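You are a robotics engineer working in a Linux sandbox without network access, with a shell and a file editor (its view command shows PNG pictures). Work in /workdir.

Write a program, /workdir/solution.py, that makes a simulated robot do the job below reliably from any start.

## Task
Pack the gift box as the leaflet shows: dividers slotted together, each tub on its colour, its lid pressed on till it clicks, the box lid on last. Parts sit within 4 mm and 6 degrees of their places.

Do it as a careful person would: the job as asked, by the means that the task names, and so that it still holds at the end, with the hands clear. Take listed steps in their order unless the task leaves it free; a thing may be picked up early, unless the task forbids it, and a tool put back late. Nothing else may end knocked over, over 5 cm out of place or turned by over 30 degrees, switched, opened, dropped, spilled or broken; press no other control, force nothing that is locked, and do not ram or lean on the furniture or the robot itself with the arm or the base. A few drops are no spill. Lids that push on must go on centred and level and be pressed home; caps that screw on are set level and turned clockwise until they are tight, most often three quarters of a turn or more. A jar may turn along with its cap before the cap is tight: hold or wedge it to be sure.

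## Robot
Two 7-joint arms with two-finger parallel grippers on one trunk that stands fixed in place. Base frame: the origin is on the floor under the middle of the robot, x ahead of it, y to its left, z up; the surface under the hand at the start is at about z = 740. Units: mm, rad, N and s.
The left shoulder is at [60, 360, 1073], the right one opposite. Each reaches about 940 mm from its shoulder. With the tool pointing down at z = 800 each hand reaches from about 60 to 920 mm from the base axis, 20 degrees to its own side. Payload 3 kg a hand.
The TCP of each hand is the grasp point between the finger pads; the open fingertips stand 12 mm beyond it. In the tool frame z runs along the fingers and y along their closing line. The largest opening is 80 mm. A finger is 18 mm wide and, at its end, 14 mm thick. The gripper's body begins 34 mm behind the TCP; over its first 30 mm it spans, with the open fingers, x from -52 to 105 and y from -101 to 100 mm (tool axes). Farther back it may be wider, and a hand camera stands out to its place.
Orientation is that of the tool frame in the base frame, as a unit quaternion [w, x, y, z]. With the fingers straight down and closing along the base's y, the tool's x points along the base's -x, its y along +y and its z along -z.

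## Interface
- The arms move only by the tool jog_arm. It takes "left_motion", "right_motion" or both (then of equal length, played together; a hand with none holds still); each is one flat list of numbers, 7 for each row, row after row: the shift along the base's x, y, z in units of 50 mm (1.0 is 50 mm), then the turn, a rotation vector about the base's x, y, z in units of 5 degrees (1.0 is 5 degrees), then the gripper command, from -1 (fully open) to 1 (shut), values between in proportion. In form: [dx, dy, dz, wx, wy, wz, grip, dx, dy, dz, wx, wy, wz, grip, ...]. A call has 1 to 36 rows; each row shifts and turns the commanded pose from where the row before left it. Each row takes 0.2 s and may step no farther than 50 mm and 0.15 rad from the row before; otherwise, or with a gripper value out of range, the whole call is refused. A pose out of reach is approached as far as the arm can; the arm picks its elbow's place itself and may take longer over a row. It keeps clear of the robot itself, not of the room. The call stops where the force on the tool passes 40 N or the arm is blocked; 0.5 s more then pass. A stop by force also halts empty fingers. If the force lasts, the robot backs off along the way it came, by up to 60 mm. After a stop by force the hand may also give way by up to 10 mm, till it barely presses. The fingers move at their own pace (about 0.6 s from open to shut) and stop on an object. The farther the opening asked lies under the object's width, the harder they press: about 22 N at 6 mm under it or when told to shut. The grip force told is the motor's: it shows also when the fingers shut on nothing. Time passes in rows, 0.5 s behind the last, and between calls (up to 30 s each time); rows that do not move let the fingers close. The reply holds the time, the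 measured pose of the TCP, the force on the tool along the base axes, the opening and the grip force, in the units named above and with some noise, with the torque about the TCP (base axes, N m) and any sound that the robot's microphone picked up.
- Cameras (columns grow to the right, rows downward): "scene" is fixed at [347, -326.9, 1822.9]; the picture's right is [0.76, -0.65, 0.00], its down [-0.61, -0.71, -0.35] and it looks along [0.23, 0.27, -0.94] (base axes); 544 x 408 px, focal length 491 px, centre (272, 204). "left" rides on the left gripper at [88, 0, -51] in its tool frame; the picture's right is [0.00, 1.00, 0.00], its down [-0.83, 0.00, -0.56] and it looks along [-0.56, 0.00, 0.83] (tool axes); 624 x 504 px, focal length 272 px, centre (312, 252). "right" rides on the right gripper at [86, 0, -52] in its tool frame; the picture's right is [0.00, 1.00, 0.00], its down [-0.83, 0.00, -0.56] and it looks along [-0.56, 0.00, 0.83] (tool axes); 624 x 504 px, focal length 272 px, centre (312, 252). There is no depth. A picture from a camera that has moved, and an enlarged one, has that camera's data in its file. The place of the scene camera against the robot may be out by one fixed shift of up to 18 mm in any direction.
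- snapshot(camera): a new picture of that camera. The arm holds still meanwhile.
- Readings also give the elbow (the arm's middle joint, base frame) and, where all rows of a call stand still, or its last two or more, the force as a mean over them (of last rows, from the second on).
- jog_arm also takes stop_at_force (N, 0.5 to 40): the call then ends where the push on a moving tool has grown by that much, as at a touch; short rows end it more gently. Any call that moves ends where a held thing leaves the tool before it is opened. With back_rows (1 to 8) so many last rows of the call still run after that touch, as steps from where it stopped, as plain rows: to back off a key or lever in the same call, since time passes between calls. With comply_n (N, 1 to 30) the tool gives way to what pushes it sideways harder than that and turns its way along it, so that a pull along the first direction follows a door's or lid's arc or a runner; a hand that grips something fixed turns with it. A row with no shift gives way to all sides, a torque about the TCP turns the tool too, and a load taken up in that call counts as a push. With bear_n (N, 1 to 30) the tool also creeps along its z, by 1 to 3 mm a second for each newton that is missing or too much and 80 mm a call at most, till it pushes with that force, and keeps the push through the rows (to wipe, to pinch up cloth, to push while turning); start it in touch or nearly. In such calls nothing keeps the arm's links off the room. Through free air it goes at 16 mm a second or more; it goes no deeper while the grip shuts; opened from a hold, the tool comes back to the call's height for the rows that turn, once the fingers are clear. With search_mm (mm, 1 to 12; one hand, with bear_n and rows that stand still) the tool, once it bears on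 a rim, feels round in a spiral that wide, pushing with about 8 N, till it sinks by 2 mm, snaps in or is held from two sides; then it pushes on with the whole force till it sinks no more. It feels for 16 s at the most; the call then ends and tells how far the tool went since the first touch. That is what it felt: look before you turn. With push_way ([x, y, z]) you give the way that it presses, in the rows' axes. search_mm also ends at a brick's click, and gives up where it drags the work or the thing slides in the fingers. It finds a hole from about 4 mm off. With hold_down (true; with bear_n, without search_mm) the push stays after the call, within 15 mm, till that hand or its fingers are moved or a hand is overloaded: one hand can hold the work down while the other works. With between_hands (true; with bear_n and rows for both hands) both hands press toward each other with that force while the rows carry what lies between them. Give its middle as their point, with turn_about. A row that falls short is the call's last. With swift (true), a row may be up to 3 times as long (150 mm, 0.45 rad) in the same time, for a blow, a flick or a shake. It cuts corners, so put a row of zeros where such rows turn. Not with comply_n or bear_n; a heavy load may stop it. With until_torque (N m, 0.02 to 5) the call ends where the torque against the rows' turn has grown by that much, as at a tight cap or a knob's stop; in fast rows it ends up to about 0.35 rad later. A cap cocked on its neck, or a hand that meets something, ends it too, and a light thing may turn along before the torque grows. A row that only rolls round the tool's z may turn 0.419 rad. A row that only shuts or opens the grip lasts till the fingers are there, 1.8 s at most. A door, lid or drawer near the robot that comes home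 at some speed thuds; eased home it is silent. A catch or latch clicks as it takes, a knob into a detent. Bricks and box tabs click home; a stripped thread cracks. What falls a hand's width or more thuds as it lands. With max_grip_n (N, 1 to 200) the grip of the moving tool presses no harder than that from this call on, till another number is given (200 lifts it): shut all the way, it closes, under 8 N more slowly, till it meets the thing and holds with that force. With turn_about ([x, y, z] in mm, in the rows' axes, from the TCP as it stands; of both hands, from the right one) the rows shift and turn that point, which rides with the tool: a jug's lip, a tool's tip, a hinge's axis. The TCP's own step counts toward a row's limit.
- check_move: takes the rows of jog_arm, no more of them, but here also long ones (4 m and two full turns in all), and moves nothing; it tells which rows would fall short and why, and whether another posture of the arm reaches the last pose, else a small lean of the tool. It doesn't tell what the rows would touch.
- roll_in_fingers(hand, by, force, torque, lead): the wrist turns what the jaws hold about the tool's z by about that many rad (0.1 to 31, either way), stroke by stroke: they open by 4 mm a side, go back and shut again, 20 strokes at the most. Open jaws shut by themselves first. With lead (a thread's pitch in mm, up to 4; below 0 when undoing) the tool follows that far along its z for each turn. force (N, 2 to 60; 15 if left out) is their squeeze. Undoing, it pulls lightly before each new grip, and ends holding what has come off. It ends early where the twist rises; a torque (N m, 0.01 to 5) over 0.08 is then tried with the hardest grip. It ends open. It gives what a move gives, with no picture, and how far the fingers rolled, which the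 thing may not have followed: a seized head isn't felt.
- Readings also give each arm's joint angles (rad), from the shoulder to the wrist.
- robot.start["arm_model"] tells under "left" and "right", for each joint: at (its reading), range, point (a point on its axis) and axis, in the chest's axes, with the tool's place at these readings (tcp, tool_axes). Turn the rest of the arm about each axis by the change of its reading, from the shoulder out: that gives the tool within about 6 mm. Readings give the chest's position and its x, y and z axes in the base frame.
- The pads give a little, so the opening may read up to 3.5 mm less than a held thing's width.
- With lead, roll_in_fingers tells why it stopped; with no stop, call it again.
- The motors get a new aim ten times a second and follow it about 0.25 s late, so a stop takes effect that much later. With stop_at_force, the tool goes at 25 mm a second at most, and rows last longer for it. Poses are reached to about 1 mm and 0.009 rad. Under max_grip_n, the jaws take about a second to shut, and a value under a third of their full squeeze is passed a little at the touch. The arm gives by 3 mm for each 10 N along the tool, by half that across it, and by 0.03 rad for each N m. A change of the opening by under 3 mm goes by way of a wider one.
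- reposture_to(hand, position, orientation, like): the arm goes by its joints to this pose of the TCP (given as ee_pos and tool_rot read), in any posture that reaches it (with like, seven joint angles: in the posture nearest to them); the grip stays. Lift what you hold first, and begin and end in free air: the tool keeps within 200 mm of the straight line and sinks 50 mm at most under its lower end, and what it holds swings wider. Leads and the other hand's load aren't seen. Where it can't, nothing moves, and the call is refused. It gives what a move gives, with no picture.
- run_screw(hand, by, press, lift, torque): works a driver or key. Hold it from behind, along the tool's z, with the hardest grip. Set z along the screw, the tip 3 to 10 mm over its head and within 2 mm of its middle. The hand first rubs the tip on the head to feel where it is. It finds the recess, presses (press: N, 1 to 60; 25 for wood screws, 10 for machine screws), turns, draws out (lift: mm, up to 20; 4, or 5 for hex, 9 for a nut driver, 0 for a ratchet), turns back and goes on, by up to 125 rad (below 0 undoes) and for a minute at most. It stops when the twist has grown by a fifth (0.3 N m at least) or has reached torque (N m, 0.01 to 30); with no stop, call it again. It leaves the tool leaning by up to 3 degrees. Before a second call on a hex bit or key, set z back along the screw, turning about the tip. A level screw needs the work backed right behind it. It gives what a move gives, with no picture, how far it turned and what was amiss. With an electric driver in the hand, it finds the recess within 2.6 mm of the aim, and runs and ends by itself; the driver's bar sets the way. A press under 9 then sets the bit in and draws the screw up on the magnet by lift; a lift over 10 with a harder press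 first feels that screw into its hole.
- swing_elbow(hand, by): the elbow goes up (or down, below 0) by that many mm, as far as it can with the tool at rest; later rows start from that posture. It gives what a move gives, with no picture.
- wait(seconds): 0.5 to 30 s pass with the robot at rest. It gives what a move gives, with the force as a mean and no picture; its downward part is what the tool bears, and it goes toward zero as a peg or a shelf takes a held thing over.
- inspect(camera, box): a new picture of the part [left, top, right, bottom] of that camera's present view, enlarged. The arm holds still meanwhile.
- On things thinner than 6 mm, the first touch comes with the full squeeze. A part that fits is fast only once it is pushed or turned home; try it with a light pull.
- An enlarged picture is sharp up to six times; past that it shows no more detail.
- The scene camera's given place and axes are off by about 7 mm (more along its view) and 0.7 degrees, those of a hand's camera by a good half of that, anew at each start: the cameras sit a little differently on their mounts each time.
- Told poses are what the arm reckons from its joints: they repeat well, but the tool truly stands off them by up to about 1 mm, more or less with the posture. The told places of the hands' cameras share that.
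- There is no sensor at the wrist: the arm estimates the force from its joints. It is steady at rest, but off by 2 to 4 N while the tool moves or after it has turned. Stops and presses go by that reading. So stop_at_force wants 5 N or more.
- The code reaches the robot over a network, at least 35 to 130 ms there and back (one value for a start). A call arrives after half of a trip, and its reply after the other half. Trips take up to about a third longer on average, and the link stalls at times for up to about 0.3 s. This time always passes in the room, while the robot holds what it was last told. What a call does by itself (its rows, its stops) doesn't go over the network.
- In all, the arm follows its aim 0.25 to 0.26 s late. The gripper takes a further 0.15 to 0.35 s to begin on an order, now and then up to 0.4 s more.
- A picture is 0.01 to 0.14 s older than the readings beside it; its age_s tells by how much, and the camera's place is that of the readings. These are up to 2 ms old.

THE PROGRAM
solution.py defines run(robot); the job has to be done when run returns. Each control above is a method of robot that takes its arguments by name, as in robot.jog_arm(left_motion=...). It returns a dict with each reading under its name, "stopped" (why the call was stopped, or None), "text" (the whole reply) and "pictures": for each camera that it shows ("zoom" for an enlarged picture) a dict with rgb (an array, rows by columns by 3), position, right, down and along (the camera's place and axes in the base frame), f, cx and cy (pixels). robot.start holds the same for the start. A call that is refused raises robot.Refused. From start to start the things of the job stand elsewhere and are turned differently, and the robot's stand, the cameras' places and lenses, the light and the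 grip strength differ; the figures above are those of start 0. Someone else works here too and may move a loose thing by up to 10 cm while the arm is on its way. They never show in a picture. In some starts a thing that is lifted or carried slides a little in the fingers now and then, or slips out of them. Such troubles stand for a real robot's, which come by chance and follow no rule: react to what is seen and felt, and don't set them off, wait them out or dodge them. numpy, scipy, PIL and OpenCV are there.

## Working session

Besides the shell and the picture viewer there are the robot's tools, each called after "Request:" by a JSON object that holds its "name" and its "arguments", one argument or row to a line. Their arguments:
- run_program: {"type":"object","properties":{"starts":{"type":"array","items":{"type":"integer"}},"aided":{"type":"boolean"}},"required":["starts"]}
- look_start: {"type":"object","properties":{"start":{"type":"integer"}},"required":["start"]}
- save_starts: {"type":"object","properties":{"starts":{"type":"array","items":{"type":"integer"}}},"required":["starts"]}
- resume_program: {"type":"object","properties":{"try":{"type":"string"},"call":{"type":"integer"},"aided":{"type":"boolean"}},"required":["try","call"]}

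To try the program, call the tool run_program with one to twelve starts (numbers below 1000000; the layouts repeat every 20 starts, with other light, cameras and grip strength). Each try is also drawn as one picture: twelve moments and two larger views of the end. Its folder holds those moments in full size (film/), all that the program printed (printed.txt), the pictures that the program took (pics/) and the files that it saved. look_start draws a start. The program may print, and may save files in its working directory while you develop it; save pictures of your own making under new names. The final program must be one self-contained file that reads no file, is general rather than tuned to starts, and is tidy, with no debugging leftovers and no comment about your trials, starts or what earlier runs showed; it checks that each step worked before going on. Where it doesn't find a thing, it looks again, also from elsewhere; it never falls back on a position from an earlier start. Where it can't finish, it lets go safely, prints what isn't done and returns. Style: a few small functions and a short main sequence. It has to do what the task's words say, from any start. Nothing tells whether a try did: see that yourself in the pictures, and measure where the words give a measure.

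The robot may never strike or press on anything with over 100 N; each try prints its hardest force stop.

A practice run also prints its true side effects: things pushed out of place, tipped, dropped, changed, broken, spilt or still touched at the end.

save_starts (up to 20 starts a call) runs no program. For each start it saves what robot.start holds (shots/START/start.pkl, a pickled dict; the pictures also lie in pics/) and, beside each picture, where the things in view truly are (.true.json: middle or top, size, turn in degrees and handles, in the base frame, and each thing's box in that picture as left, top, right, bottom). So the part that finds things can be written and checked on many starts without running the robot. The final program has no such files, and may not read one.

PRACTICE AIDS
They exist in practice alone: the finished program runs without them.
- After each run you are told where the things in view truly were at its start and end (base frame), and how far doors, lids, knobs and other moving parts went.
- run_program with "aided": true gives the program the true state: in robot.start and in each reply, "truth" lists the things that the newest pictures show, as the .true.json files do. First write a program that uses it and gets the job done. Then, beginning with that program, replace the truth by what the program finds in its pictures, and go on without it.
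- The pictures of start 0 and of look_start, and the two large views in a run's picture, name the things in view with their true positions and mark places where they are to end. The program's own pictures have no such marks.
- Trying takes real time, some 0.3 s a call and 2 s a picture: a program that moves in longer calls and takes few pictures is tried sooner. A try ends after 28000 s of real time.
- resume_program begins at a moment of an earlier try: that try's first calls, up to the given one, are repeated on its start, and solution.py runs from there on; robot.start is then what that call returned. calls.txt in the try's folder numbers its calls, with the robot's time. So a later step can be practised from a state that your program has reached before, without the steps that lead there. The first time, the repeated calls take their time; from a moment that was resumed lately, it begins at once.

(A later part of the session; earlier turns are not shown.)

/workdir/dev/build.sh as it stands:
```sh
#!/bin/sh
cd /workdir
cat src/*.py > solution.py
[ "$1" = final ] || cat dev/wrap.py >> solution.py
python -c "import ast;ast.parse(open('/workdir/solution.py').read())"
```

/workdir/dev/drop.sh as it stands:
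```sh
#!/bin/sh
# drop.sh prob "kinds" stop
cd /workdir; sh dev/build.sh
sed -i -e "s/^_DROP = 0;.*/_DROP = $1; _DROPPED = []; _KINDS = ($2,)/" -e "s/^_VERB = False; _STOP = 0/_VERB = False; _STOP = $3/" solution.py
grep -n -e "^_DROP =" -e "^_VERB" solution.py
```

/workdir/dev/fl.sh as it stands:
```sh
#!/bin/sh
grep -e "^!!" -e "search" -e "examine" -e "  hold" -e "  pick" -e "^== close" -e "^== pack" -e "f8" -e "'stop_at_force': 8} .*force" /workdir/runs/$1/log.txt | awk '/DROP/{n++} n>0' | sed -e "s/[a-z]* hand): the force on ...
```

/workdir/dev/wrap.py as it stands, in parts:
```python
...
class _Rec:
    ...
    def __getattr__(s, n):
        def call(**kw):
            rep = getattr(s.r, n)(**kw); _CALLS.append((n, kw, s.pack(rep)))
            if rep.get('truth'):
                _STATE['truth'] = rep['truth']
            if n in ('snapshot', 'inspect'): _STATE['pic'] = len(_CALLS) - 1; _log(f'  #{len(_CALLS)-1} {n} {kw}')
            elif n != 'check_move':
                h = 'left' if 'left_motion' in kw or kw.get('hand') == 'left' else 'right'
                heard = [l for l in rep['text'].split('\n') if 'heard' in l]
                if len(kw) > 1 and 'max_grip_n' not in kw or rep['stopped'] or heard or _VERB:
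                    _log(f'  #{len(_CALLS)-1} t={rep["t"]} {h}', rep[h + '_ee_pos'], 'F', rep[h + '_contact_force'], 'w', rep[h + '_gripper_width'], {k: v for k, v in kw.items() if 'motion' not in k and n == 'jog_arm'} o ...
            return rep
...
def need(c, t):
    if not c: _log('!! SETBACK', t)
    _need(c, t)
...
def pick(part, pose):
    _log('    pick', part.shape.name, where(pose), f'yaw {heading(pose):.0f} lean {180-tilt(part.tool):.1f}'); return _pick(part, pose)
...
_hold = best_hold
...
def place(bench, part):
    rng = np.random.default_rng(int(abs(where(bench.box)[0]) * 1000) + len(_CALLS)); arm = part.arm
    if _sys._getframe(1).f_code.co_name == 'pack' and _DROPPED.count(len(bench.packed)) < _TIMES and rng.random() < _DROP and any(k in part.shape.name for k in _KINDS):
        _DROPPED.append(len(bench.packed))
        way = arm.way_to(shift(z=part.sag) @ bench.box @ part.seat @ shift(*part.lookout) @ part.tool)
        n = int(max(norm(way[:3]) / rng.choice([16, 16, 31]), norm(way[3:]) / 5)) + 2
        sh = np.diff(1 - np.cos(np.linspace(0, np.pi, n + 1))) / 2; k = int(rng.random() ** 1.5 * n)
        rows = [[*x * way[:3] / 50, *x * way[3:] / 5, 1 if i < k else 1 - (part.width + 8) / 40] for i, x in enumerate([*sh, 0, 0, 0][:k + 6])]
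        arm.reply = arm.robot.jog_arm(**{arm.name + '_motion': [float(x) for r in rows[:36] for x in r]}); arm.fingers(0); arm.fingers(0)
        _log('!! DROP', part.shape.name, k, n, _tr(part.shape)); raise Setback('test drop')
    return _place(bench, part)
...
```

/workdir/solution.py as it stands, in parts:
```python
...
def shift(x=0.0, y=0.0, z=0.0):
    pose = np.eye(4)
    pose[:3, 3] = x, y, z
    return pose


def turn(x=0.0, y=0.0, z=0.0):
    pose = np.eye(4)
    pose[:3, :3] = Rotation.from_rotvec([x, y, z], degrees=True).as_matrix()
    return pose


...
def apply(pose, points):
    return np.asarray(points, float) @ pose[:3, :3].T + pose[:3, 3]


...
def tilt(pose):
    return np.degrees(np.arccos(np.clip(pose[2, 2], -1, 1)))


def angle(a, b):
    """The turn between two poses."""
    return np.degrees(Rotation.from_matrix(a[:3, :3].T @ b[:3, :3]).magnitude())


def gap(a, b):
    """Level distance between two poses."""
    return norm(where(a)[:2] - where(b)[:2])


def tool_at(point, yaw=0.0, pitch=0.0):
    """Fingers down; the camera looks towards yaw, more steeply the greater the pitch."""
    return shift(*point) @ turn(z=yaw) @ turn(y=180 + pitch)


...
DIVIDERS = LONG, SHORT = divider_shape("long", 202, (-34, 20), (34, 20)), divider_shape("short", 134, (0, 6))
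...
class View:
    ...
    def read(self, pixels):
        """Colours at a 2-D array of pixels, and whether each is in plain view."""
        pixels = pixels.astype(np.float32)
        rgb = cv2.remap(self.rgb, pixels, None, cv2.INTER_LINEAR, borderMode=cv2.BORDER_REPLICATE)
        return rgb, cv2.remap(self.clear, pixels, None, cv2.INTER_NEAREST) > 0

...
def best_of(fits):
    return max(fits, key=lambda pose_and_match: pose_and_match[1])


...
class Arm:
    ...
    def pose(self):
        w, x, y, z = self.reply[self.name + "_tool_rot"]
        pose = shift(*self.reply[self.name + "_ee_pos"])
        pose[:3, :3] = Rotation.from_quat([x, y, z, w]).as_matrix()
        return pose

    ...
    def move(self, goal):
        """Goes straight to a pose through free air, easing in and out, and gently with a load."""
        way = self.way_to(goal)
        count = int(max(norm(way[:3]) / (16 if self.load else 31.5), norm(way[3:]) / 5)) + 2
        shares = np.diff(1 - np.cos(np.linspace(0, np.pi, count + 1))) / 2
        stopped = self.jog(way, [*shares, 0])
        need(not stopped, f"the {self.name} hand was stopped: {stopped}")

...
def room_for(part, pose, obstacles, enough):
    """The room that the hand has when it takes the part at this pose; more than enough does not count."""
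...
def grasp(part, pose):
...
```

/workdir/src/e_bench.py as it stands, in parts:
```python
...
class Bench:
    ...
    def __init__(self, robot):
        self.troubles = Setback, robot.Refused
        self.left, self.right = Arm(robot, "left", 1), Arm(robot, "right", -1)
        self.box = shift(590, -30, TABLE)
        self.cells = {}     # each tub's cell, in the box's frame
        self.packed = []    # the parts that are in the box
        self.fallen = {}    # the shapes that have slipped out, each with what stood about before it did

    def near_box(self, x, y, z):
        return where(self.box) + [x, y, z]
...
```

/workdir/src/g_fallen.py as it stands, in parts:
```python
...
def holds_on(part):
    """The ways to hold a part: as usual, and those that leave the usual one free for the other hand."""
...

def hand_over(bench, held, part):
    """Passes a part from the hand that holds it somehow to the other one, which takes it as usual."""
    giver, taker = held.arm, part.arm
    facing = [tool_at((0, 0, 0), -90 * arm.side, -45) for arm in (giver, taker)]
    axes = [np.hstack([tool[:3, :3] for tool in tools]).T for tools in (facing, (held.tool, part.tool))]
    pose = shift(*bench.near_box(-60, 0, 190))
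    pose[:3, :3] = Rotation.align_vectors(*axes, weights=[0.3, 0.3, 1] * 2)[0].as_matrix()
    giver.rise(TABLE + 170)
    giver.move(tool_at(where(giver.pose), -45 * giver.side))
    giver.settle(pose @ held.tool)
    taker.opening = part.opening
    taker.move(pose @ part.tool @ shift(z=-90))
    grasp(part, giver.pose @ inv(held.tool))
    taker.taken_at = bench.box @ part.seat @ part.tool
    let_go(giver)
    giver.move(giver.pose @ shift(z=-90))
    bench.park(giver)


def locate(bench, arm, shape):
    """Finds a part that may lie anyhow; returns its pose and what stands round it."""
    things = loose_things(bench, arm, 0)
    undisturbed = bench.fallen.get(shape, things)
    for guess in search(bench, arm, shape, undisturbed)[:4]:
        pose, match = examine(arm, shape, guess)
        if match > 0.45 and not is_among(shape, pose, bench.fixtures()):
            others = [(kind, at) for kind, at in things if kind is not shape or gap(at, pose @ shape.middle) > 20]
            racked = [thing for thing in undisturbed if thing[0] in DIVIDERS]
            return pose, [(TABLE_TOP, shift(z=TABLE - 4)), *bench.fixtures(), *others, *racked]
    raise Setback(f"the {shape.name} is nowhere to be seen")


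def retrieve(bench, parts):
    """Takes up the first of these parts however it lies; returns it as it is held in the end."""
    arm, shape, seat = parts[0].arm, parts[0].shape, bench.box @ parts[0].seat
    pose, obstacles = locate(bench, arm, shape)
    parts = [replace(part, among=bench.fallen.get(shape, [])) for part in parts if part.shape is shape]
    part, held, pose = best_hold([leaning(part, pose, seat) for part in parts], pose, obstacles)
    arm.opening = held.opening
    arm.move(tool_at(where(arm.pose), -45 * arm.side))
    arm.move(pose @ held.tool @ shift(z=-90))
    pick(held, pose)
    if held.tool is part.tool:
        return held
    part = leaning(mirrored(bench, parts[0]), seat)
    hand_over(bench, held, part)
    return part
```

```bash
cd /workdir; for s in 13 14 15 16; do sh dev/fl.sh 029_start$s 30 | grep -v -e search -e "  *pick" | sed 's/ truth.*//' | paste -sd' ' | sed 's/!! DROP/\n/g; s/box lid//g'; done; sh dev/drop.sh 1 "'divider'" 3
```

```text
  3 12 [([676, -291, 774], 5)]  examine  [674.7 -291.3 765.6] tilt 5 m=0.62  hold usual lean 5 yaw 88 open 40 room -4.3 
  6 17 [([644, -206, 787], 9)]  examine  [643.4 -205.8 778.4] tilt 9 m=0.69  hold usual lean 9 yaw 89 open 40 room 9 
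  9 11 [([577, -70, 767], 0)] !! SETBACK the  is not to be seen  examine  [576.4 -70.6 759.8] tilt 1 m=0.65  hold usual lean 1 yaw 90 open 40 room 9

  0 12 [([664, -314, 767], 0)]  examine  [664.3 -315.6 758.2] tilt 0 m=0.73  hold usual lean 0 yaw 91 open 40 room -3.1 
  0 22 [([659, -301, 767], 0)]  examine  [658.8 -302.7 758.4] tilt 0 m=0.68  hold usual lean 0 yaw 91 open 40 room -3.2 
  0 12 [([655, -295, 767], 0)]

  1 21 [([647, -347, 767], 0)]  examine  [647.6 -348.1 758.6] tilt 0 m=0.71  hold usual lean 0 yaw 93 open 40 room -3.4 
  13 20 [([555, -121, 792], 11)]  examine  [554.7 -120.4 783.8] tilt 11 m=0.76  hold usual lean 11 yaw 90 open 40 room 8.7 
  1 5 [([547, -101, 793], 12)] !! SETBACK the  is not where it was  examine  [546.3 -100.4 784.7] tilt 12 m=0.77  hold usual lean 12 yaw 89 open 40 room 9

  8 20 [([602, -237, 786], 8)]  examine  [601.7 -236.5 776.5] tilt 8 m=0.68  hold usual lean 8 yaw 92 open 40 room 9 
  1 7 [([594, -222, 786], 8)]  examine  [592.6 -221.7 777 ] tilt 9 m=0.74  hold usual lean 9 yaw 92 open 40 room 9 
  5 7 [([510, -88, 767], 0)] !! SETBACK the  is not to be seen  examine  [509.8 -88.9 758.6] tilt 0 m=0.75  hold usual lean 0 yaw 95 open 40 room 9
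1161:_VERB = False; _STOP = 3
1237:_DROP = 1; _DROPPED = []; _KINDS = ('divider',)
```

Request:
{"name": "run_program", "arguments": {
  "starts": [9,10,11,17],
  "aided": true
}}

```text
start 9: the program ran to its end; ended at 476 s after 180 calls; force stops 0; side effects: none; picture: runs/030_start9/film.png
truly, at the start (base frame, mm): gift box middle [660.0, -22.0, 755.0], turned -85.0 degrees; long divider middle [817.0, 250.0, 761.0], turned -90.0 degrees; short divider middle [783.0, 250.0, 761.0], turned -90.0 degrees; short divider middle [749.0, 250.0, 761.0], turned -90.0 degrees; cashew tub middle [573.0, 250.0, 765.0], turned -90.0 degrees; almond tub middle [653.0, 174.0, 765.0], turned -70.0 degrees; pistachio tub middle [594.0, 321.0, 765.0], turned -14.0 degrees; raisin tub middle [573.0, 174.0, 765.0], turned -30.0 degrees; date tub middle [532.0, 8.0, 761.0], turned -17.0 degrees; walnut tub middle [692.0, 410.0, 761.0], turned -160.0 degrees; gift box lid middle [815.0, -289.0, 767.0], turned -90.0 degrees; tub lid middle [653.0, -214.0, 750.0], turned 93.0 degrees; tub lid middle [657.0, -290.0, 750.0], turned 93.0 degrees; tub lid middle [662.0, -366.0, 750.0], turned 93.0 degrees; tub lid middle [573.0, -219.0, 750.0], turned 93.0 degrees; tub lid middle [577.0, -295.0, 750.0], turned 93.0 degrees
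truly, at the end (base frame, mm): gift box middle [660.0, -22.0, 755.0], turned -85.0 degrees; long divider middle [838.0, 247.0, 746.0], turned -90.0 degrees; short divider middle [783.0, 250.0, 761.0], turned -90.0 degrees; short divider middle [749.0, 250.0, 761.0], turned -90.0 degrees; cashew tub middle [573.0, 250.0, 765.0], turned -90.0 degrees; almond tub middle [653.0, 174.0, 765.0], turned -70.0 degrees; pistachio tub middle [594.0, 321.0, 765.0], turned -14.0 degrees; raisin tub middle [573.0, 174.0, 765.0], turned -30.0 degrees; date tub middle [532.0, 8.0, 761.0], turned -17.0 degrees; walnut tub middle [692.0, 410.0, 761.0], turned -160.0 degrees; gift box lid middle [815.0, -289.0, 767.0], turned -90.0 degrees; tub lid middle [653.0, -214.0, 750.0], turned 93.0 degrees; tub lid middle [657.0, -290.0, 750.0], turned 93.0 degrees; tub lid middle [662.0, -366.0, 750.0], turned 93.0 degrees; tub lid middle [573.0, -219.0, 750.0], turned 93.0 degrees; tub lid middle [577.0, -295.0, 750.0], turned 93.0 degrees
Setback: test drop
Setback: the left hand does not reach
Setback: the left hand does not reach
Setback: no long divider is to be seen
Setback: the left hand does not reach
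Setback: the left hand does not reach
Setback: the left hand does not reach
Setback: the fingers missed the long divider
Not done: long divider, short divider, short divider, tub, tub, tub, tub, tub, tub, lid on the pistachio tub, lid on the walnut tub, lid on the almond tub, lid on the date tub, lid on the cashew tub, lid on the raisin tub, box lid

start 10: the program ran to its end; ended at 854 s after 324 calls; force stops 0; side effects: none; picture: runs/030_start10/film.png
truly, at the start (base frame, mm): gift box middle [619.0, -21.0, 755.0], turned -89.0 degrees; long divider middle [767.0, 250.0, 761.0], turned -90.0 degrees; short divider middle [733.0, 250.0, 761.0], turned -90.0 degrees; short divider middle [699.0, 250.0, 761.0], turned -90.0 degrees; cashew tub middle [497.0, 254.0, 765.0], turned -106.0 degrees; almond tub middle [493.0, 416.0, 761.0], turned 10.0 degrees; pistachio tub middle [585.0, 320.0, 765.0], turned -49.0 degrees; raisin tub middle [507.0, 168.0, 765.0], turned -29.0 degrees; date tub middle [481.0, 31.0, 761.0], turned -166.0 degrees; walnut tub middle [676.0, 483.0, 761.0], turned -94.0 degrees; gift box lid middle [786.0, -340.0, 767.0], turned -90.0 degrees; tub lid middle [603.0, -214.0, 750.0], turned 90.0 degrees; tub lid middle [603.0, -290.0, 750.0], turned 90.0 degrees; tub lid middle [603.0, -366.0, 750.0], turned 90.0 degrees; tub lid middle [523.0, -214.0, 750.0], turned 90.0 degrees; tub lid middle [523.0, -290.0, 750.0], turned 90.0 degrees
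truly, at the end (base frame, mm): gift box middle [619.0, -21.0, 755.0], turned -89.0 degrees; long divider middle [620.0, -21.0, 757.0], turned 91.0 degrees; short divider middle [620.0, -54.0, 757.0], turned 1.0 degrees; short divider middle [662.0, 171.0, 741.0], turned -80.0 degrees; cashew tub middle [497.0, 253.0, 765.0], turned -106.0 degrees; almond tub middle [493.0, 416.0, 761.0], turned 10.0 degrees; pistachio tub middle [585.0, 320.0, 765.0], turned -49.0 degrees; raisin tub middle [507.0, 168.0, 765.0], turned -29.0 degrees; date tub middle [481.0, 31.0, 761.0], turned -166.0 degrees; walnut tub middle [676.0, 483.0, 761.0], turned -94.0 degrees; gift box lid middle [786.0, -340.0, 767.0], turned -90.0 degrees; tub lid middle [603.0, -214.0, 750.0], turned 90.0 degrees; tub lid middle [603.0, -290.0, 750.0], turned 90.0 degrees; tub lid middle [603.0, -366.0, 750.0], turned 90.0 degrees; tub lid middle [523.0, -214.0, 750.0], turned 90.0 degrees; tub lid middle [523.0, -290.0, 750.0], turned 90.0 degrees
Setback: test drop
Setback: test drop
Setback: the fingers met something beside the short divider
Setback: the fingers met something beside the short divider
Setback: the left hand was stopped: stopped in row 11 (left hand): the held thing left the tool; the commanded pose is now the measured one
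Setback: the fingers missed the short divider
Setback: the short divider is not where it was
Setback: the fingers missed the short divider
Setback: the short divider is not where it was
Setback: the fingers met something beside the short divider
Setback: the fingers missed the short divider
Setback: the short divider is not where it was
Setback: the fingers missed the short divider
Setback: the fingers met something beside the short divider
Not done: short divider, tub, tub, tub, tub, tub, tub, lid on the pistachio tub, lid on the walnut tub, lid on the almond tub, lid on the date tub, lid on the cashew tub, lid on the raisin tub, box lid

start 11: the program ran to its end; ended at 1077 s after 394 calls; force stops 0; side effects: none; picture: runs/030_start11/film.png
truly, at the start (base frame, mm): gift box middle [566.0, -87.0, 755.0], turned -88.0 degrees; long divider middle [720.0, 229.0, 761.0], turned -93.0 degrees; short divider middle [686.0, 231.0, 761.0], turned -93.0 degrees; short divider middle [652.0, 233.0, 761.0], turned -93.0 degrees; cashew tub middle [436.0, 16.0, 761.0], turned -113.0 degrees; almond tub middle [553.0, 124.0, 765.0], turned -70.0 degrees; pistachio tub middle [552.0, 362.0, 761.0], turned 137.0 degrees; raisin tub middle [473.0, 124.0, 765.0], turned -30.0 degrees; date tub middle [483.0, 226.0, 765.0], turned 60.0 degrees; walnut tub middle [426.0, 363.0, 761.0], turned -156.0 degrees; gift box lid middle [723.0, -358.0, 767.0], turned -82.0 degrees; tub lid middle [553.0, -264.0, 750.0], turned 90.0 degrees; tub lid middle [553.0, -340.0, 750.0], turned 90.0 degrees; tub lid middle [553.0, -416.0, 750.0], turned 90.0 degrees; tub lid middle [473.0, -264.0, 750.0], turned 90.0 degrees; tub lid middle [473.0, -340.0,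 750.0], turned 90.0 degrees
truly, at the end (base frame, mm): gift box middle [566.0, -87.0, 755.0], turned -88.0 degrees; long divider middle [567.0, -87.0, 757.0], turned -89.0 degrees; short divider middle [568.0, -121.0, 757.0], turned 1.0 degrees; short divider middle [630.0, 183.0, 741.0], turned -94.0 degrees; cashew tub middle [436.0, 16.0, 761.0], turned -113.0 degrees; almond tub middle [553.0, 124.0, 765.0], turned -70.0 degrees; pistachio tub middle [552.0, 362.0, 761.0], turned 137.0 degrees; raisin tub middle [473.0, 124.0, 765.0], turned -30.0 degrees; date tub middle [483.0, 226.0, 765.0], turned 60.0 degrees; gift box lid middle [723.0, -358.0, 767.0], turned -82.0 degrees; tub lid middle [553.0, -264.0, 750.0], turned 90.0 degrees; tub lid middle [553.0, -340.0, 750.0], turned 90.0 degrees; tub lid middle [553.0, -416.0, 750.0], turned 90.0 degrees; tub lid middle [473.0, -264.0, 750.0], turned 90.0 degrees; tub lid middle [473.0, -340.0, 750.0], turned 90.0 degrees; tub lid middle [561.0, -543.0, 746.0], turned 3.0 degrees
Setback: test drop
Setback: the fingers missed the long divider
Setback: the fingers missed the long divider
Setback: the long divider is not where it was
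Setback: the fingers missed the long divider
Setback: the fingers missed the long divider
Setback: test drop
Setback: the fingers met something beside the short divider
Setback: the fingers met something beside the short divider
Setback: the short divider is not where it was
Setback: the fingers missed the short divider
Setback: the fingers missed the short divider
Setback: the fingers met something beside the short divider
Setback: the fingers missed the short divider
Setback: the short divider is not where it was
Setback: the short divider is not where it was
Setback: the fingers met something beside the short divider
Not done: short divider, tub, tub, tub, tub, tub, tub, lid on the pistachio tub, lid on the walnut tub, lid on the almond tub, lid on the date tub, lid on the cashew tub, lid on the raisin tub, box lid

start 17: the program ran to its end; ended at 471 s after 180 calls; force stops 0; side effects: none; picture: runs/030_start17/film.png
truly, at the start (base frame, mm): gift box middle [564.0, -13.0, 755.0], turned -85.0 degrees; long divider middle [709.0, 261.0, 761.0], turned -88.0 degrees; short divider middle [675.0, 260.0, 761.0], turned -88.0 degrees; short divider middle [641.0, 259.0, 761.0], turned -88.0 degrees; cashew tub middle [467.0, 218.0, 765.0], turned 82.0 degrees; almond tub middle [563.0, 195.0, 765.0], turned 87.0 degrees; pistachio tub middle [561.0, 266.0, 765.0], turned -1.0 degrees; raisin tub middle [422.0, 51.0, 761.0], turned 8.0 degrees; date tub middle [508.0, 414.0, 761.0], turned 77.0 degrees; walnut tub middle [475.0, 304.0, 765.0], turned 124.0 degrees; gift box lid middle [721.0, -328.0, 767.0], turned -95.0 degrees; tub lid middle [566.0, -211.0, 750.0], turned 89.0 degrees; tub lid middle [565.0, -287.0, 750.0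], turned 89.0 degrees; tub lid middle [563.0, -363.0, 750.0], turned 89.0 degrees; tub lid middle [486.0, -209.0, 750.0], turned 89.0 degrees; tub lid middle [485.0, -285.0, 750.0], turned 89.0 degrees
truly, at the end (base frame, mm): gift box middle [563.0, -13.0, 755.0], turned -86.0 degrees; long divider middle [564.0, -13.0, 757.0], turned -85.0 degrees; short divider middle [561.0, 21.0, 757.0], turned 4.0 degrees; short divider middle [566.0, -47.0, 757.0], turned 4.0 degrees; cashew tub middle [467.0, 218.0, 765.0], turned 82.0 degrees; almond tub middle [563.0, 195.0, 765.0], turned 87.0 degrees; raisin tub middle [422.0, 51.0, 761.0], turned 8.0 degrees; walnut tub middle [475.0, 304.0, 765.0], turned 124.0 degrees; gift box lid middle [721.0, -328.0, 767.0], turned -95.0 degrees; tub lid middle [566.0, -211.0, 750.0], turned 89.0 degrees; tub lid middle [565.0, -287.0, 750.0], turned 89.0 degrees; tub lid middle [563.0, -363.0, 750.0], turned 89.0 degrees; tub lid middle [486.0, -209.0, 750.0], turned 89.0 degrees; tub lid middle [485.0, -285.0, 750.0], turned 89.0 degrees; tub lid middle [575.0, -554.0, 746.0], turned -135.0 degrees; card holder middle [674.0, 260.0, 748.0], turned -89.0 degrees
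Setback: test drop
Setback: test drop
Setback: test drop
Not done: tub, tub, tub, tub, tub, tub, lid on the pistachio tub, lid on the walnut tub, lid on the almond tub, lid on the date tub, lid on the cashew tub, lid on the raisin tub, box lid
```

```bash
cd /workdir; sed -i 's/if kind is not shape or gap(at, pose @ shape.middle) > 20/if kind not in (shape, BOW) or gap(at, pose @ shape.middle) > 20/' src/g_fallen.py; for s in 9 10 11 17; do echo "--- $s"; sh dev/fl.sh 030_start$s 90 | grep -v -e search -e "  *pick" -e SETBACK | sed 's/(\[[0-9, ]*7[56][17]\], 0),* *//g' | head -$([ $s = 9 ] && echo 4 || echo 30); done; grep -A3 "hold" runs/030_start11/log.txt | grep -e "max_grip" -e "f8" | head -3
```

```text
--- 9
!! DROP long 0 22 [([832, 247, 750], 132)]
 examine long [831.1 246.7 748.8] tilt 130 m=0.90 truth [([832, 247, 750], 132)]
 hold other 180 lean 10 yaw -90 open 40 room 8.8
 examine long [831 246.7 749 ] tilt 130 m=0.88 truth [([832, 247, 750], 132)]
--- 10
!! DROP long 3 21 []
 examine long [747.2 219.2 760.8] tilt 2 m=0.73 truth []
 hold usual lean 2 yaw 90 open 20 room 9
== pack_divider short call 73
!! DROP short 6 25 [([668, 171, 746], 113)]
 examine short [667.6 172.5 746.2] tilt 112 m=0.87 truth [([668, 171, 746], 113)]
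 hold other 180 lean 7 yaw -73 open 40 room -2.3
 #108 t=283.4 left [649.8, 224.3, 767.6] F [0.7, 1.3, 0.3] w 39.7 f8} STOP
 examine short [667.8 172.6 746.2] tilt 112 m=0.85 truth [([668, 171, 746], 113)]
 hold other 180 lean 7 yaw -73 open 40 room -2.3
 #132 t=360 left [650, 224.6, 767.6] F [-1.2, 1.1, 2.3] w 39.7 f8} STOP
 examine short [711.7 220.8 753.9] tilt 68 m=0.87 truth [([712, 219, 755], 66), ([667, 171, 746], 112)]
 hold other 180 lean 7 yaw -84 open 40 room 9
 examine short [715.9 220.1 761 ] tilt 0 m=0.86 truth [([662, 171, 741], 90)]
 hold usual lean 0 yaw -84 open 20 room 9
== pack_divider short call 210
 examine short [662.1 172 741.8] tilt 87 m=0.88 truth [([620, -54, 757], 0), ([662, 171, 741], 90)]
 hold other 180 lean 3 yaw -79 open 40 room -2.7
 #263 t=704.6 left [653.7, 226.1, 764.2] F [-0.9, 0, -0.5] w 39.7 f8} STOP
 examine short [662 171.9 742.2] tilt 87 m=0.88 truth [([620, -54, 757], 0), ([662, 171, 741], 90)]
 hold other 180 lean 3 yaw -79 open 40 room -2.4
 #322 t=848.1 left [653.7, 225.1, 764.2] F [-0.1, -1.3, 0.5] w 39.7 f8} STOP
--- 11
!! DROP long 1 24 [([701, 219, 754], 67)]
 examine long [701.4 217.2 753.9] tilt 69 m=0.65 truth [([701, 219, 754], 67)]
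 hold other 180 lean 6 yaw 86 open 40 room 9
 examine long [704.7 217.1 754 ] tilt 67 m=0.64 truth [([704, 218, 754], 68)]
 hold other 180 lean 8 yaw 86 open 40 room 9
 examine long [712.1 216.8 754.1] tilt 65 m=0.63 truth [([711, 218, 754], 67)]
 hold other 180 lean 10 yaw 85 open 40 room 9
 examine long [720.3 215.4 753.7] tilt 70 m=0.84 truth [([719, 217, 754], 69)]
 hold other 180 lean 5 yaw -97 open 40 room 4.9
 examine long [725.5 213.6 760.2] tilt 2 m=0.81 truth []
 hold usual lean 2 yaw -98 open 20 room 9
== pack_divider short call 188
!! DROP short 5 28 [([697, 230, 761], 8), ([630, 183, 741], 90)]
 examine short [631 181.4 741.7] tilt 88 m=0.88 truth [([697, 230, 761], 8), ([630, 183, 741], 90)]
 hold other 180 lean 2 yaw -95 open 40 room 0.3
 #224 t=643.3 left [636.9, 235.8, 761.6] F [-0.5, 0.3, -0.1] w 40.2 f8} STOP
 examine short [630.9 181.5 742 ] tilt 88 m=0.88 truth [([697, 230, 761], 8), ([630, 183, 741], 90)]
 hold other 180 lean 2 yaw -95 open 40 room 0.3
 #247 t=719.6 left [636.2, 236.1, 761.6] F [-0.6, -0.5, 0.3] w 39.9 f8} STOP
== pack_divider short call 276
 examine short [630.9 181.5 741.8] tilt 88 m=0.90 truth [([568, -121, 757], 0), ([630, 183, 741], 90)]
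 hold other 180 lean 2 yaw -95 open 40 room 0.2
 #334 t=923.6 left [636.8, 236.3, 761.4] F [1, -1.5, 1.5] w 40.2 f8} STOP
 examine short [631.1 181.6 741.5] tilt 88 m=0.86 truth [([568, -121, 757], 0), ([630, 183, 741], 90)]
 hold other 180 lean 2 yaw -95 open 40 room 0.9
 #392 t=1070.4 left [636.7, 236.5, 761.4] F [0.5, -0.2, 1.1] w 40.2 f8} STOP
--- 17
!! DROP long 13 22 [([594, 69, 778], 12)]
 examine long [593.3 68.8 778.8] tilt 12 m=0.71 truth [([594, 69, 778], 12)]
 hold usual lean 12 yaw -86 open 20 room 9
== pack_divider short call 71
!! DROP short 11 25 [([613, 92, 783], 0)]
 examine short [612.3 92.6 782.6] tilt 1 m=0.79 truth [([613, 92, 783], 0)]
 hold usual lean 1 yaw -43 open 20 room 9
== pack_divider short call 123
!! DROP short 19 20 [([563, 1, 770], 0), ([566, -47, 757], 0)]
 examine short [562 1 770] tilt 2 m=0.71 truth [([563, 1, 770], 0), ([566, -47, 757], 0)]
 hold usual lean 2 yaw 4 open 20 room 9
```

```bash
cd /workdir; python - <<'E'
import pickle
for r in ('030_start10','030_start11'):
    C=pickle.load(open(f'runs/{r}/calls.pkl','rb'))
    for i,(n,kw,rep) in enumerate(C):
        if n=='jog_arm' and kw.get('max_grip_n')==200 and C[i-1][1].get('stop_at_force')==8:
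            h='left' if 'left_motion' in kw else 'right'
            print(r,i,h,rep[h+'_ee_pos'],'open',C[i-1][2][h+'_gripper_width'],'->',rep[h+'_gripper_width'],rep[h+'_gripper_force'],bool(C[i-1][2]['stopped']),[(t['centre'],t['tilt']) for t in rep.get('truth') or [] if 'divider' in t['name'] and t['tilt']>3])
E
grep -B12 "left the tool" runs/030_start10/log.txt | cut -c1-170; python - <<'E'
import json,glob
for f in sorted(glob.glob('/workdir/shots/*/pics/*scene.true.json'))[:6]:
    T=json.load(open(f)); T=T if isinstance(T,list) else T.get('things',T)
    print([(t['name'],t['centre'],t.get('size'),t['yaw']) for t in T if 'holder' in t['name'] or 'leaflet' in t['name'] or 'long' in t['name']])
E
```

```text
030_start10 27 left [767.4, 320.7, 771.3] open 20.1 -> 1.9 36.2 False []
030_start10 57 left [747.1, 149.1, 771.0] open 20.1 -> 1.9 36.0 False []
030_start10 81 left [698.9, 287.8, 772.1] open 19.8 -> 1.9 36.5 False []
030_start10 144 left [732.9, 287.3, 771.4] open 19.5 -> 1.9 36.4 False [([668.0, 171.0, 746.0], 113)]
030_start10 170 left [710.4, 275.6, 773.5] open 40.0 -> 7.1 36.6 False [([720.0, 220.0, 758.0], 45), ([668.0, 171.0, 741.0], 90)]
030_start10 195 left [712.3, 256.1, 771.4] open 19.5 -> 1.9 36.0 False [([662.0, 171.0, 741.0], 90)]
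030_start10 229 left [659.1, 230.6, 771.8] open 10.2 -> 0.0 28.1 False [([662.0, 171.0, 741.0], 90)]
030_start10 275 left [638.5, 226.5, 770.3] open 10.2 -> 0.0 27.5 False [([662.0, 171.0, 741.0], 90)]
030_start10 298 left [663.4, 210.3, 771.3] open 20.5 -> 0.0 25.5 False [([662.0, 171.0, 741.0], 90)]
030_start11 28 left [725.7, 298.4, 771.0] open 19.9 -> 2.1 22.4 False []
030_start11 56 left [699.3, 127.9, 771.8] open 39.5 -> 9.8 22.8 False [([707.0, 218.0, 758.0], 45)]
030_start11 82 left [700.9, 128.2, 769.0] open 40.2 -> 11.9 22.7 False [([711.0, 218.0, 755.0], 59)]
030_start11 121 left [707.8, 127.0, 770.3] open 39.5 -> 10.8 22.5 False [([718.0, 217.0, 756.0], 58)]
030_start11 147 left [734.5, 303.1, 770.7] open 39.9 -> 10.8 23.0 False [([726.0, 215.0, 757.0], 48), ([711.0, 229.0, 761.0], 6)]
030_start11 173 left [734.4, 282.7, 771.0] open 19.9 -> 2.1 23.0 False [([700.0, 229.0, 761.0], 13), ([666.0, 232.0, 761.0], 13)]
030_start11 196 left [668.7, 263.4, 771.6] open 19.9 -> 2.1 23.3 False [([697.0, 230.0, 761.0], 8)]
030_start11 260 left [700.7, 264.6, 770.2] open 19.6 -> 2.1 22.6 False [([630.0, 183.0, 741.0], 90)]
030_start11 297 left [642.8, 219.2, 771.6] open 9.8 -> 0.0 18.5 False [([630.0, 183.0, 741.0], 90)]
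030_start11 310 left [619.9, 204.2, 770.6] open 19.6 -> 0.0 18.1 False [([630.0, 183.0, 741.0], 90)]
030_start11 349 left [621.2, 220.4, 771.0] open 10.1 -> 0.0 16.4 False [([630.0, 183.0, 741.0], 90)]
  #132 t=360.0 left [650.0, 224.6, 767.6] F [-1.2, 1.1, 2.3] w 39.7 {'stop_at_force': 8} ft hand): the force on the tool changed by as much
!! SETBACK the fingers met something beside the short divider
  #136 t=369.5 left [509.7, 150.2, 1059.4] F [2.8, 2.1, 1.2] w 79.7 reposture_to 
  #137 snapshot {'camera': 'left'}
    fit fitted box m=0.75 at [620.  -19.3 739.4] h=1.1 tilt=0.0 moved [ 0.1  0.3 -0.1] err [ 1.   1.7 -0.6] dyaw 0.1 ttilt 0 0.0s
  #139 snapshot {'camera': 'left'}
    find short divider [733. 251. -90.] [671. 174. -73.]
  #141 snapshot {'camera': 'left'}
    fit sight short divider m=0.89 at [732.8 251.7 748.4] h=-90.3 tilt=0.8 moved [-0.3 -0.3 -0. ] err [-0.   1.7  0.4] dyaw -0.3 ttilt 0 0.0s
    pick short divider [733.  251.7 748.4] yaw -90 lean 0.0
    settle x1 [ 0.04  0.05 -0.26 -0.16  0.   -0.29] goal [733.1 287.7 793.4]
  #143 t=381.9 left [732.9, 287.3, 771.3] F [1.1, 0.9, -0.5] w 19.5 {'stop_at_force': 8} 
  #146 t=388.5 left [690.7, 183.8, 870.9] F [1.8, 1.0, -0.3] w 0.0 jog_arm eft hand): the held thing left the tool; the comma heard: thud
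!! SETBACK the left hand was stopped: stopped in row 11 (left hand): the held thing left the tool; the commanded pose is now the measured one
[('long divider', [714.0, 265.0, 761.0], [202.0, 2.0, 26.0], -84.0)]
[('long divider', [713.0, 262.0, 761.0], [202.0, 2.0, 26.0], -89.0)]
[('long divider', [767.0, 250.0, 761.0], [202.0, 2.0, 26.0], -90.0)]
[('long divider', [720.0, 229.0, 761.0], [202.0, 2.0, 26.0], -93.0)]
[('long divider', [659.0, 286.0, 761.0], [202.0, 2.0, 26.0], -91.0)]
[('long divider', [717.0, 200.0, 761.0], [202.0, 2.0, 26.0], -90.0)]
```

```bash
cd /workdir; grep -A5 -m2 "hold other" runs/030_start11/log.txt | cut -c1-150; sed -n '/^def holds_on/,/^def best_hold/p' src/g_fallen.py
```

```text
    hold other 180 lean 6 yaw 86 open 40 room 9.0
    pick long divider [714.3 216.4 752.6] yaw -94 lean 90.0
    settle x1 [-0.81 -0.05 -0.17 -0.02 -0.12 -0.27] goal [699.3 128.2 785.9]
  #55 t=148.2 left [697.1, 128.4, 764.8] F [-0.2, -0.7, -0.2] w 39.5 {'stop_at_force': 8} 
  #60 t=159.7 left [599.9, 350.8, 999.7] F [-5.9, -2.7, -3.8] w 40.2 reposture_to 
  #62 snapshot {'camera': 'left'}
--
    hold other 180 lean 8 yaw 86 open 40 room 9.0
    pick long divider [717.5 216.1 752.2] yaw -94 lean 90.0
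    settle x2 [-0.11 -0.34 -0.32  0.08  0.02  0.14] goal [702.1 128.2 786.1]
  #81 t=234.3 left [700.2, 128.2, 764.4] F [1.3, -0.8, 2.4] w 40.2 {'stop_at_force': 8} 
  #86 t=246.1 left [600.3, 351.0, 999.5] F [-4.9, -2.8, -3.8] w 40.2 reposture_to 
  #88 t=250.4 left [456.0, 79.8, 1060.3] F [-4.4, -3.1, -3.9] w 80.1 reposture_to 
def holds_on(part):
    """The ways to hold a part: as usual, and those that leave the usual one free for the other hand."""
    shape, side = part.shape, part.arm.side
    if shape in DIVIDERS:
        flat = [shift(shape.size[0] - 12, 0, 13) @ turn(x=x) @ tool_at((0, 0, 10), 180) for x in (-90, 90)]
        return [part, *(replace(part, tool=tool, width=26, opening=40) for tool in flat)]
    if shape is BOX_LID:
        return [part]
    holds = [part, replace(part, tool=turn(z=-70 * side) @ shape.flip @ part.tool)]
    if shape is not LID:
        holds += [replace(part, tool=shape.middle @ turn(y=90) @ tool_at((0, 0, 26), yaw), width=41, opening=54) for yaw in (-90, 90)]
    return holds


def best_hold(parts, pose, obstacles):
```

```bash
cd /workdir; python - <<'E'
s=open('src/g_fallen.py').read()
s=s.replace("replace(part, tool=tool, width=26, opening=40)","replace(part, tool=tool, width=24.5, opening=38)")
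a=s.index("def best_hold"); b=s.index("def hand_over")
s=s[:a]+'''def rolled(shape, pose, roll):
    """A part's pose once it has rolled about its length on whatever it lies on."""
    turned = pose @ shape.middle @ turn(x=roll) @ inv(shape.middle)
    return shift(z=apply(pose, shape.points)[:, 2].min() - apply(turned, shape.points)[:, 2].min()) @ turned


def best_hold(parts, pose, obstacles, failed):
    """Of the holds on a fallen part, an untried one with the hand upright and clear: the part, its hold and its pose.

    A divider may be taken askew, for the closing fingers roll it square."""
    shape, usual, choices = parts[0].shape, tool_at((0, 0, 0), -45 * parts[0].arm.side), []
    yaws, rolls = range(0, 360, 5 if shape.rounding else 180), range(-45, 46, 15) if shape in DIVIDERS else (0,)
    for part, yaw, roll in product(parts, yaws, rolls):
        turned = rolled(shape, pose @ turn(z=yaw), roll)
        for hold in holds_on(replace(part, opening=part.opening + abs(roll) / 3)):
            tool = turned @ hold.tool
            lean, twist = 180 - tilt(tool), angle(tool, usual)
            room = room_for(hold, turned, obstacles, 5) if lean < 50 and twist < 135 else -np.inf
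            if room > -5:
                merit = room - lean / 10 - abs(roll) / 20 - twist / 100 + 2 * (hold.tool is part.tool)
                merit -= 6 * sum(gap(tool, other) < 25 and angle(tool, other) < 35 for other in failed)
                choices.append((part, merit, hold, turned))
    need(choices, f"there is no way to take the {shape.name}")
    part, _, hold, turned = best_of(choices)
    return part, hold, turned


'''+s[b:]
s=s.replace("for part in parts], pose, obstacles)\n","for part in parts], pose, obstacles, bench.failed)\n    bench.failed.append(pose @ held.tool)\n")
s=s.replace("    pick(held, pose)\n","    pick(held, pose)\n    bench.failed.clear()\n")
s=s.replace("""    taker.opening = part.opening
    taker.move(pose @ part.tool @ shift(z=-90))
    grasp(part, giver.pose @ inv(held.tool))""","""    taker.opening = part.opening + 10
    taker.move(pose @ part.tool @ shift(z=-90))
    grasp(replace(part, opening=taker.opening), giver.pose @ inv(held.tool))""")
open('src/g_fallen.py','w').write(s)
s=open('src/e_bench.py').read()
s=s.replace("before it did\n","before it did\n        self.failed = []    # the tool's poses in which it has failed to take a fallen part\n")
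open('src/e_bench.py','w').write(s)
s=open('dev/wrap.py').read()
s=s.replace("def best_hold(parts, pose, obstacles):\n    part, h, p = _hold(parts, pose, obstacles)","def best_hold(parts, pose, obstacles, failed):\n    part, h, p = _hold(parts, pose, obstacles, failed)")
s=s.replace("'max_grip_n' not in kw or","('max_grip_n' not in kw or kw['max_grip_n'] == 200 and kw[h + '_motion'][6] == 1) or")
open('dev/wrap.py','w').write(s)
E
sh dev/drop.sh 1 "'divider'" 3; sed -i "s/int(rng.random() \*\* 1.5 \* n)/int(rng.random() * 0.6 * n)/" solution.py
```

```text
1172:_VERB = False; _STOP = 3
1248:_DROP = 1; _DROPPED = []; _KINDS = ('divider',)
```

Request:
{"name": "run_program", "arguments": {
  "starts": [10,11,18,19],
  "aided": true
}}

```text
start 10: the program ran to its end; ended at 474 s after 161 calls; force stops 0; side effects: none; picture: runs/031_start10/film.png
truly, at the start (base frame, mm): gift box middle [619.0, -21.0, 755.0], turned -89.0 degrees; long divider middle [767.0, 250.0, 761.0], turned -90.0 degrees; short divider middle [733.0, 250.0, 761.0], turned -90.0 degrees; short divider middle [699.0, 250.0, 761.0], turned -90.0 degrees; cashew tub middle [497.0, 254.0, 765.0], turned -106.0 degrees; almond tub middle [493.0, 416.0, 761.0], turned 10.0 degrees; pistachio tub middle [585.0, 320.0, 765.0], turned -49.0 degrees; raisin tub middle [507.0, 168.0, 765.0], turned -29.0 degrees; date tub middle [481.0, 31.0, 761.0], turned -166.0 degrees; walnut tub middle [676.0, 483.0, 761.0], turned -94.0 degrees; gift box lid middle [786.0, -340.0, 767.0], turned -90.0 degrees; tub lid middle [603.0, -214.0, 750.0], turned 90.0 degrees; tub lid middle [603.0, -290.0, 750.0], turned 90.0 degrees; tub lid middle [603.0, -366.0, 750.0], turned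 90.0 degrees; tub lid middle [523.0, -214.0, 750.0], turned 90.0 degrees; tub lid middle [523.0, -290.0, 750.0], turned 90.0 degrees
truly, at the end (base frame, mm): gift box middle [619.0, -21.0, 755.0], turned -89.0 degrees; long divider middle [690.0, 127.0, 760.0], turned -86.0 degrees; short divider middle [733.0, 250.0, 761.0], turned -90.0 degrees; short divider middle [699.0, 250.0, 761.0], turned -90.0 degrees; almond tub middle [493.0, 416.0, 761.0], turned 10.0 degrees; pistachio tub middle [585.0, 320.0, 765.0], turned -49.0 degrees; date tub middle [481.0, 31.0, 761.0], turned -166.0 degrees; walnut tub middle [676.0, 483.0, 761.0], turned -94.0 degrees; gift box lid middle [786.0, -340.0, 767.0], turned -90.0 degrees; tub lid middle [603.0, -214.0, 750.0], turned 90.0 degrees; tub lid middle [603.0, -290.0, 750.0], turned 90.0 degrees; tub lid middle [603.0, -366.0, 750.0], turned 90.0 degrees; tub lid middle [523.0, -214.0, 750.0], turned 90.0 degrees; tub lid middle [523.0, -290.0, 750.0], turned 90.0 degrees; tub lid middle [619.0, -543.0, 746.0], turned -53.0 degrees; lid tray middle [563.0, -290.0, 746.0], turned -90.0 degrees
Setback: test drop
Setback: there is no way to take the long divider
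Setback: the fingers met something beside the long divider
Setback: no long divider is to be seen
Setback: the fingers met something beside the long divider
Setback: the fingers met something beside the long divider
Setback: the fingers met something beside the long divider
Setback: no long divider is to be seen
Not done: long divider, short divider, short divider, tub, tub, tub, tub, tub, tub, lid on the pistachio tub, lid on the walnut tub, lid on the almond tub, lid on the date tub, lid on the cashew tub, lid on the raisin tub, box lid

start 11: the program ran to its end; ended at 707 s after 291 calls; force stops 0; side effects: none; picture: runs/031_start11/film.png
truly, at the start (base frame, mm): gift box middle [566.0, -87.0, 755.0], turned -88.0 degrees; long divider middle [720.0, 229.0, 761.0], turned -93.0 degrees; short divider middle [686.0, 231.0, 761.0], turned -93.0 degrees; short divider middle [652.0, 233.0, 761.0], turned -93.0 degrees; cashew tub middle [436.0, 16.0, 761.0], turned -113.0 degrees; almond tub middle [553.0, 124.0, 765.0], turned -70.0 degrees; pistachio tub middle [552.0, 362.0, 761.0], turned 137.0 degrees; raisin tub middle [473.0, 124.0, 765.0], turned -30.0 degrees; date tub middle [483.0, 226.0, 765.0], turned 60.0 degrees; walnut tub middle [426.0, 363.0, 761.0], turned -156.0 degrees; gift box lid middle [723.0, -358.0, 767.0], turned -82.0 degrees; tub lid middle [553.0, -264.0, 750.0], turned 90.0 degrees; tub lid middle [553.0, -340.0, 750.0], turned 90.0 degrees; tub lid middle [553.0, -416.0, 750.0], turned 90.0 degrees; tub lid middle [473.0, -264.0, 750.0], turned 90.0 degrees; tub lid middle [473.0, -340.0, 750.0], turned 90.0 degrees
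truly, at the end (base frame, mm): gift box middle [567.0, -87.0, 755.0], turned -89.0 degrees; long divider middle [567.0, -87.0, 757.0], turned -89.0 degrees; short divider middle [568.0, -121.0, 757.0], turned 1.0 degrees; short divider middle [642.0, 105.0, 747.0], turned -64.0 degrees; cashew tub middle [436.0, 16.0, 761.0], turned -113.0 degrees; almond tub middle [553.0, 124.0, 765.0], turned -70.0 degrees; raisin tub middle [473.0, 124.0, 765.0], turned -30.0 degrees; date tub middle [483.0, 226.0, 765.0], turned 60.0 degrees; gift box lid middle [723.0, -358.0, 767.0], turned -82.0 degrees; tub lid middle [553.0, -264.0, 750.0], turned 90.0 degrees; tub lid middle [553.0, -340.0, 750.0], turned 90.0 degrees; tub lid middle [553.0, -416.0, 750.0], turned 90.0 degrees; tub lid middle [473.0, -264.0, 750.0], turned 90.0 degrees; tub lid middle [473.0, -340.0, 750.0], turned 90.0 degrees; tub lid middle [561.0, -543.0, 746.0], turned 3.0 degrees; card holder middle [686.0, 231.0, 748.0], turned -94.0 degrees
Setback: test drop
Setback: test drop
Setback: the fingers met something beside the short divider
Setback: the fingers met something beside the short divider
Setback: the fingers missed the short divider
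Setback: the fingers missed the short divider
Setback: the fingers missed the short divider
Setback: the fingers met something beside the short divider
Setback: the fingers missed the short divider
Setback: the fingers missed the short divider
Setback: the short divider is not where it was
Setback: the fingers met something beside the short divider
Not done: short divider, tub, tub, tub, tub, tub, tub, lid on the pistachio tub, lid on the walnut tub, lid on the almond tub, lid on the date tub, lid on the cashew tub, lid on the raisin tub, box lid

start 18: the program ran to its end; ended at 732 s after 273 calls; force stops 0; side effects: none; picture: runs/031_start18/film.png
truly, at the start (base frame, mm): gift box middle [628.0, -70.0, 755.0], turned -90.0 degrees; long divider middle [768.0, 207.0, 761.0], turned -85.0 degrees; short divider middle [734.0, 204.0, 761.0], turned -85.0 degrees; short divider middle [700.0, 201.0, 761.0], turned -85.0 degrees; cashew tub middle [495.0, 220.0, 765.0], turned 128.0 degrees; almond tub middle [489.0, -25.0, 761.0], turned -127.0 degrees; pistachio tub middle [598.0, 201.0, 765.0], turned -44.0 degrees; raisin tub middle [514.0, 110.0, 765.0], turned -27.0 degrees; date tub middle [587.0, 361.0, 761.0], turned -59.0 degrees; walnut tub middle [499.0, 358.0, 761.0], turned -162.0 degrees; gift box lid middle [763.0, -385.0, 767.0], turned -84.0 degrees; tub lid middle [603.0, -264.0, 750.0], turned 90.0 degrees; tub lid middle [603.0, -340.0, 750.0], turned 90.0 degrees; tub lid middle [603.0, -416.0, 750.0], turned 90.0 degrees; tub lid middle [523.0, -264.0, 750.0], turned 90.0 degrees; tub lid middle [530.0, -351.0, 750.0], turned -74.0 degrees
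truly, at the end (base frame, mm): gift box middle [630.0, -70.0, 755.0], turned -91.0 degrees; long divider middle [629.0, -70.0, 757.0], turned -91.0 degrees; short divider middle [628.0, -104.0, 757.0], turned -1.0 degrees; short divider middle [661.0, 61.0, 761.0], turned -21.0 degrees; cashew tub middle [497.0, 218.0, 765.0], turned 128.0 degrees; almond tub middle [489.0, -25.0, 761.0], turned -127.0 degrees; pistachio tub middle [599.0, 199.0, 765.0], turned -44.0 degrees; raisin tub middle [516.0, 108.0, 765.0], turned -27.0 degrees; date tub middle [587.0, 361.0, 761.0], turned -59.0 degrees; walnut tub middle [499.0, 358.0, 761.0], turned -162.0 degrees; gift box lid middle [763.0, -385.0, 767.0], turned -84.0 degrees; tub lid middle [603.0, -264.0, 750.0], turned 90.0 degrees; tub lid middle [603.0, -340.0, 750.0], turned 90.0 degrees; tub lid middle [603.0, -416.0, 750.0], turned 90.0 degrees; tub lid middle [523.0, -264.0, 750.0], turned 90.0 degrees; tub lid middle [530.0, -351.0, 750.0], turned -74.0 degrees
Setback: test drop
Setback: test drop
Setback: test drop
Setback: the fingers met something beside the short divider
Setback: the fingers met something beside the short divider
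Setback: no short divider is to be seen
Setback: the fingers met something beside the short divider
Setback: the left hand does not reach
Setback: the left hand does not reach
Setback: no short divider is to be seen
Not done: short divider, tub, tub, tub, tub, tub, tub, lid on the pistachio tub, lid on the walnut tub, lid on the almond tub, lid on the date tub, lid on the cashew tub, lid on the raisin tub, box lid

start 19: the program ran to its end; ended at 883 s after 326 calls; force stops 0; side effects: none; picture: runs/031_start19/film.png
truly, at the start (base frame, mm): gift box middle [605.0, 38.0, 755.0], turned -95.0 degrees; long divider middle [763.0, 335.0, 761.0], turned -85.0 degrees; short divider middle [729.0, 332.0, 761.0], turned -85.0 degrees; short divider middle [695.0, 329.0, 761.0], turned -85.0 degrees; cashew tub middle [446.0, 160.0, 761.0], turned 35.0 degrees; almond tub middle [579.0, 210.0, 765.0], turned 122.0 degrees; pistachio tub middle [624.0, 451.0, 761.0], turned -101.0 degrees; raisin tub middle [461.0, 48.0, 761.0], turned -175.0 degrees; date tub middle [621.0, 307.0, 765.0], turned 157.0 degrees; walnut tub middle [503.0, 465.0, 761.0], turned 70.0 degrees; gift box lid middle [764.0, -257.0, 767.0], turned -80.0 degrees; tub lid middle [603.0, -164.0, 750.0], turned 90.0 degrees; tub lid middle [603.0, -240.0, 750.0], turned 90.0 degrees; tub lid middle [603.0, -316.0, 750.0], turned 90.0 degrees; tub lid middle [523.0, -164.0, 750.0], turned 90.0 degrees; tub lid middle [523.0, -240.0, 750.0], turned 90.0 degrees
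truly, at the end (base frame, mm): gift box middle [608.0, 37.0, 755.0], turned -94.0 degrees; long divider middle [609.0, 37.0, 757.0], turned 86.0 degrees; short divider middle [727.0, 332.0, 761.0], turned -86.0 degrees; short divider middle [709.0, 321.0, 754.0], turned -85.0 degrees; cashew tub middle [446.0, 160.0, 761.0], turned 35.0 degrees; almond tub middle [579.0, 210.0, 765.0], turned 122.0 degrees; raisin tub middle [461.0, 48.0, 761.0], turned -175.0 degrees; walnut tub middle [503.0, 465.0, 761.0], turned 70.0 degrees; gift box lid middle [764.0, -257.0, 767.0], turned -80.0 degrees; tub lid middle [603.0, -164.0, 750.0], turned 90.0 degrees; tub lid middle [603.0, -240.0, 750.0], turned 90.0 degrees; tub lid middle [603.0, -316.0, 750.0], turned 90.0 degrees; tub lid middle [523.0, -164.0, 750.0], turned 90.0 degrees; tub lid middle [523.0, -240.0, 750.0], turned 90.0 degrees; tub lid middle [577.0, -415.0, 746.0], turned 113.0 degrees; lid tray middle [563.0, -240.0, 746.0], turned -90.0 degrees
Setback: test drop
Setback: the fingers missed the long divider
Setback: test drop
Setback: the fingers met something beside the short divider
Setback: the fingers met something beside the short divider
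Setback: the fingers missed the short divider
Setback: the fingers met something beside the short divider
Setback: the fingers met something beside the short divider
Setback: the fingers met something beside the short divider
Setback: the short divider does not go into its place
Not done: short divider, short divider, tub, tub, tub, tub, tub, tub, lid on the pistachio tub, lid on the walnut tub, lid on the almond tub, lid on the date tub, lid on the cashew tub, lid on the raisin tub, box lid
```

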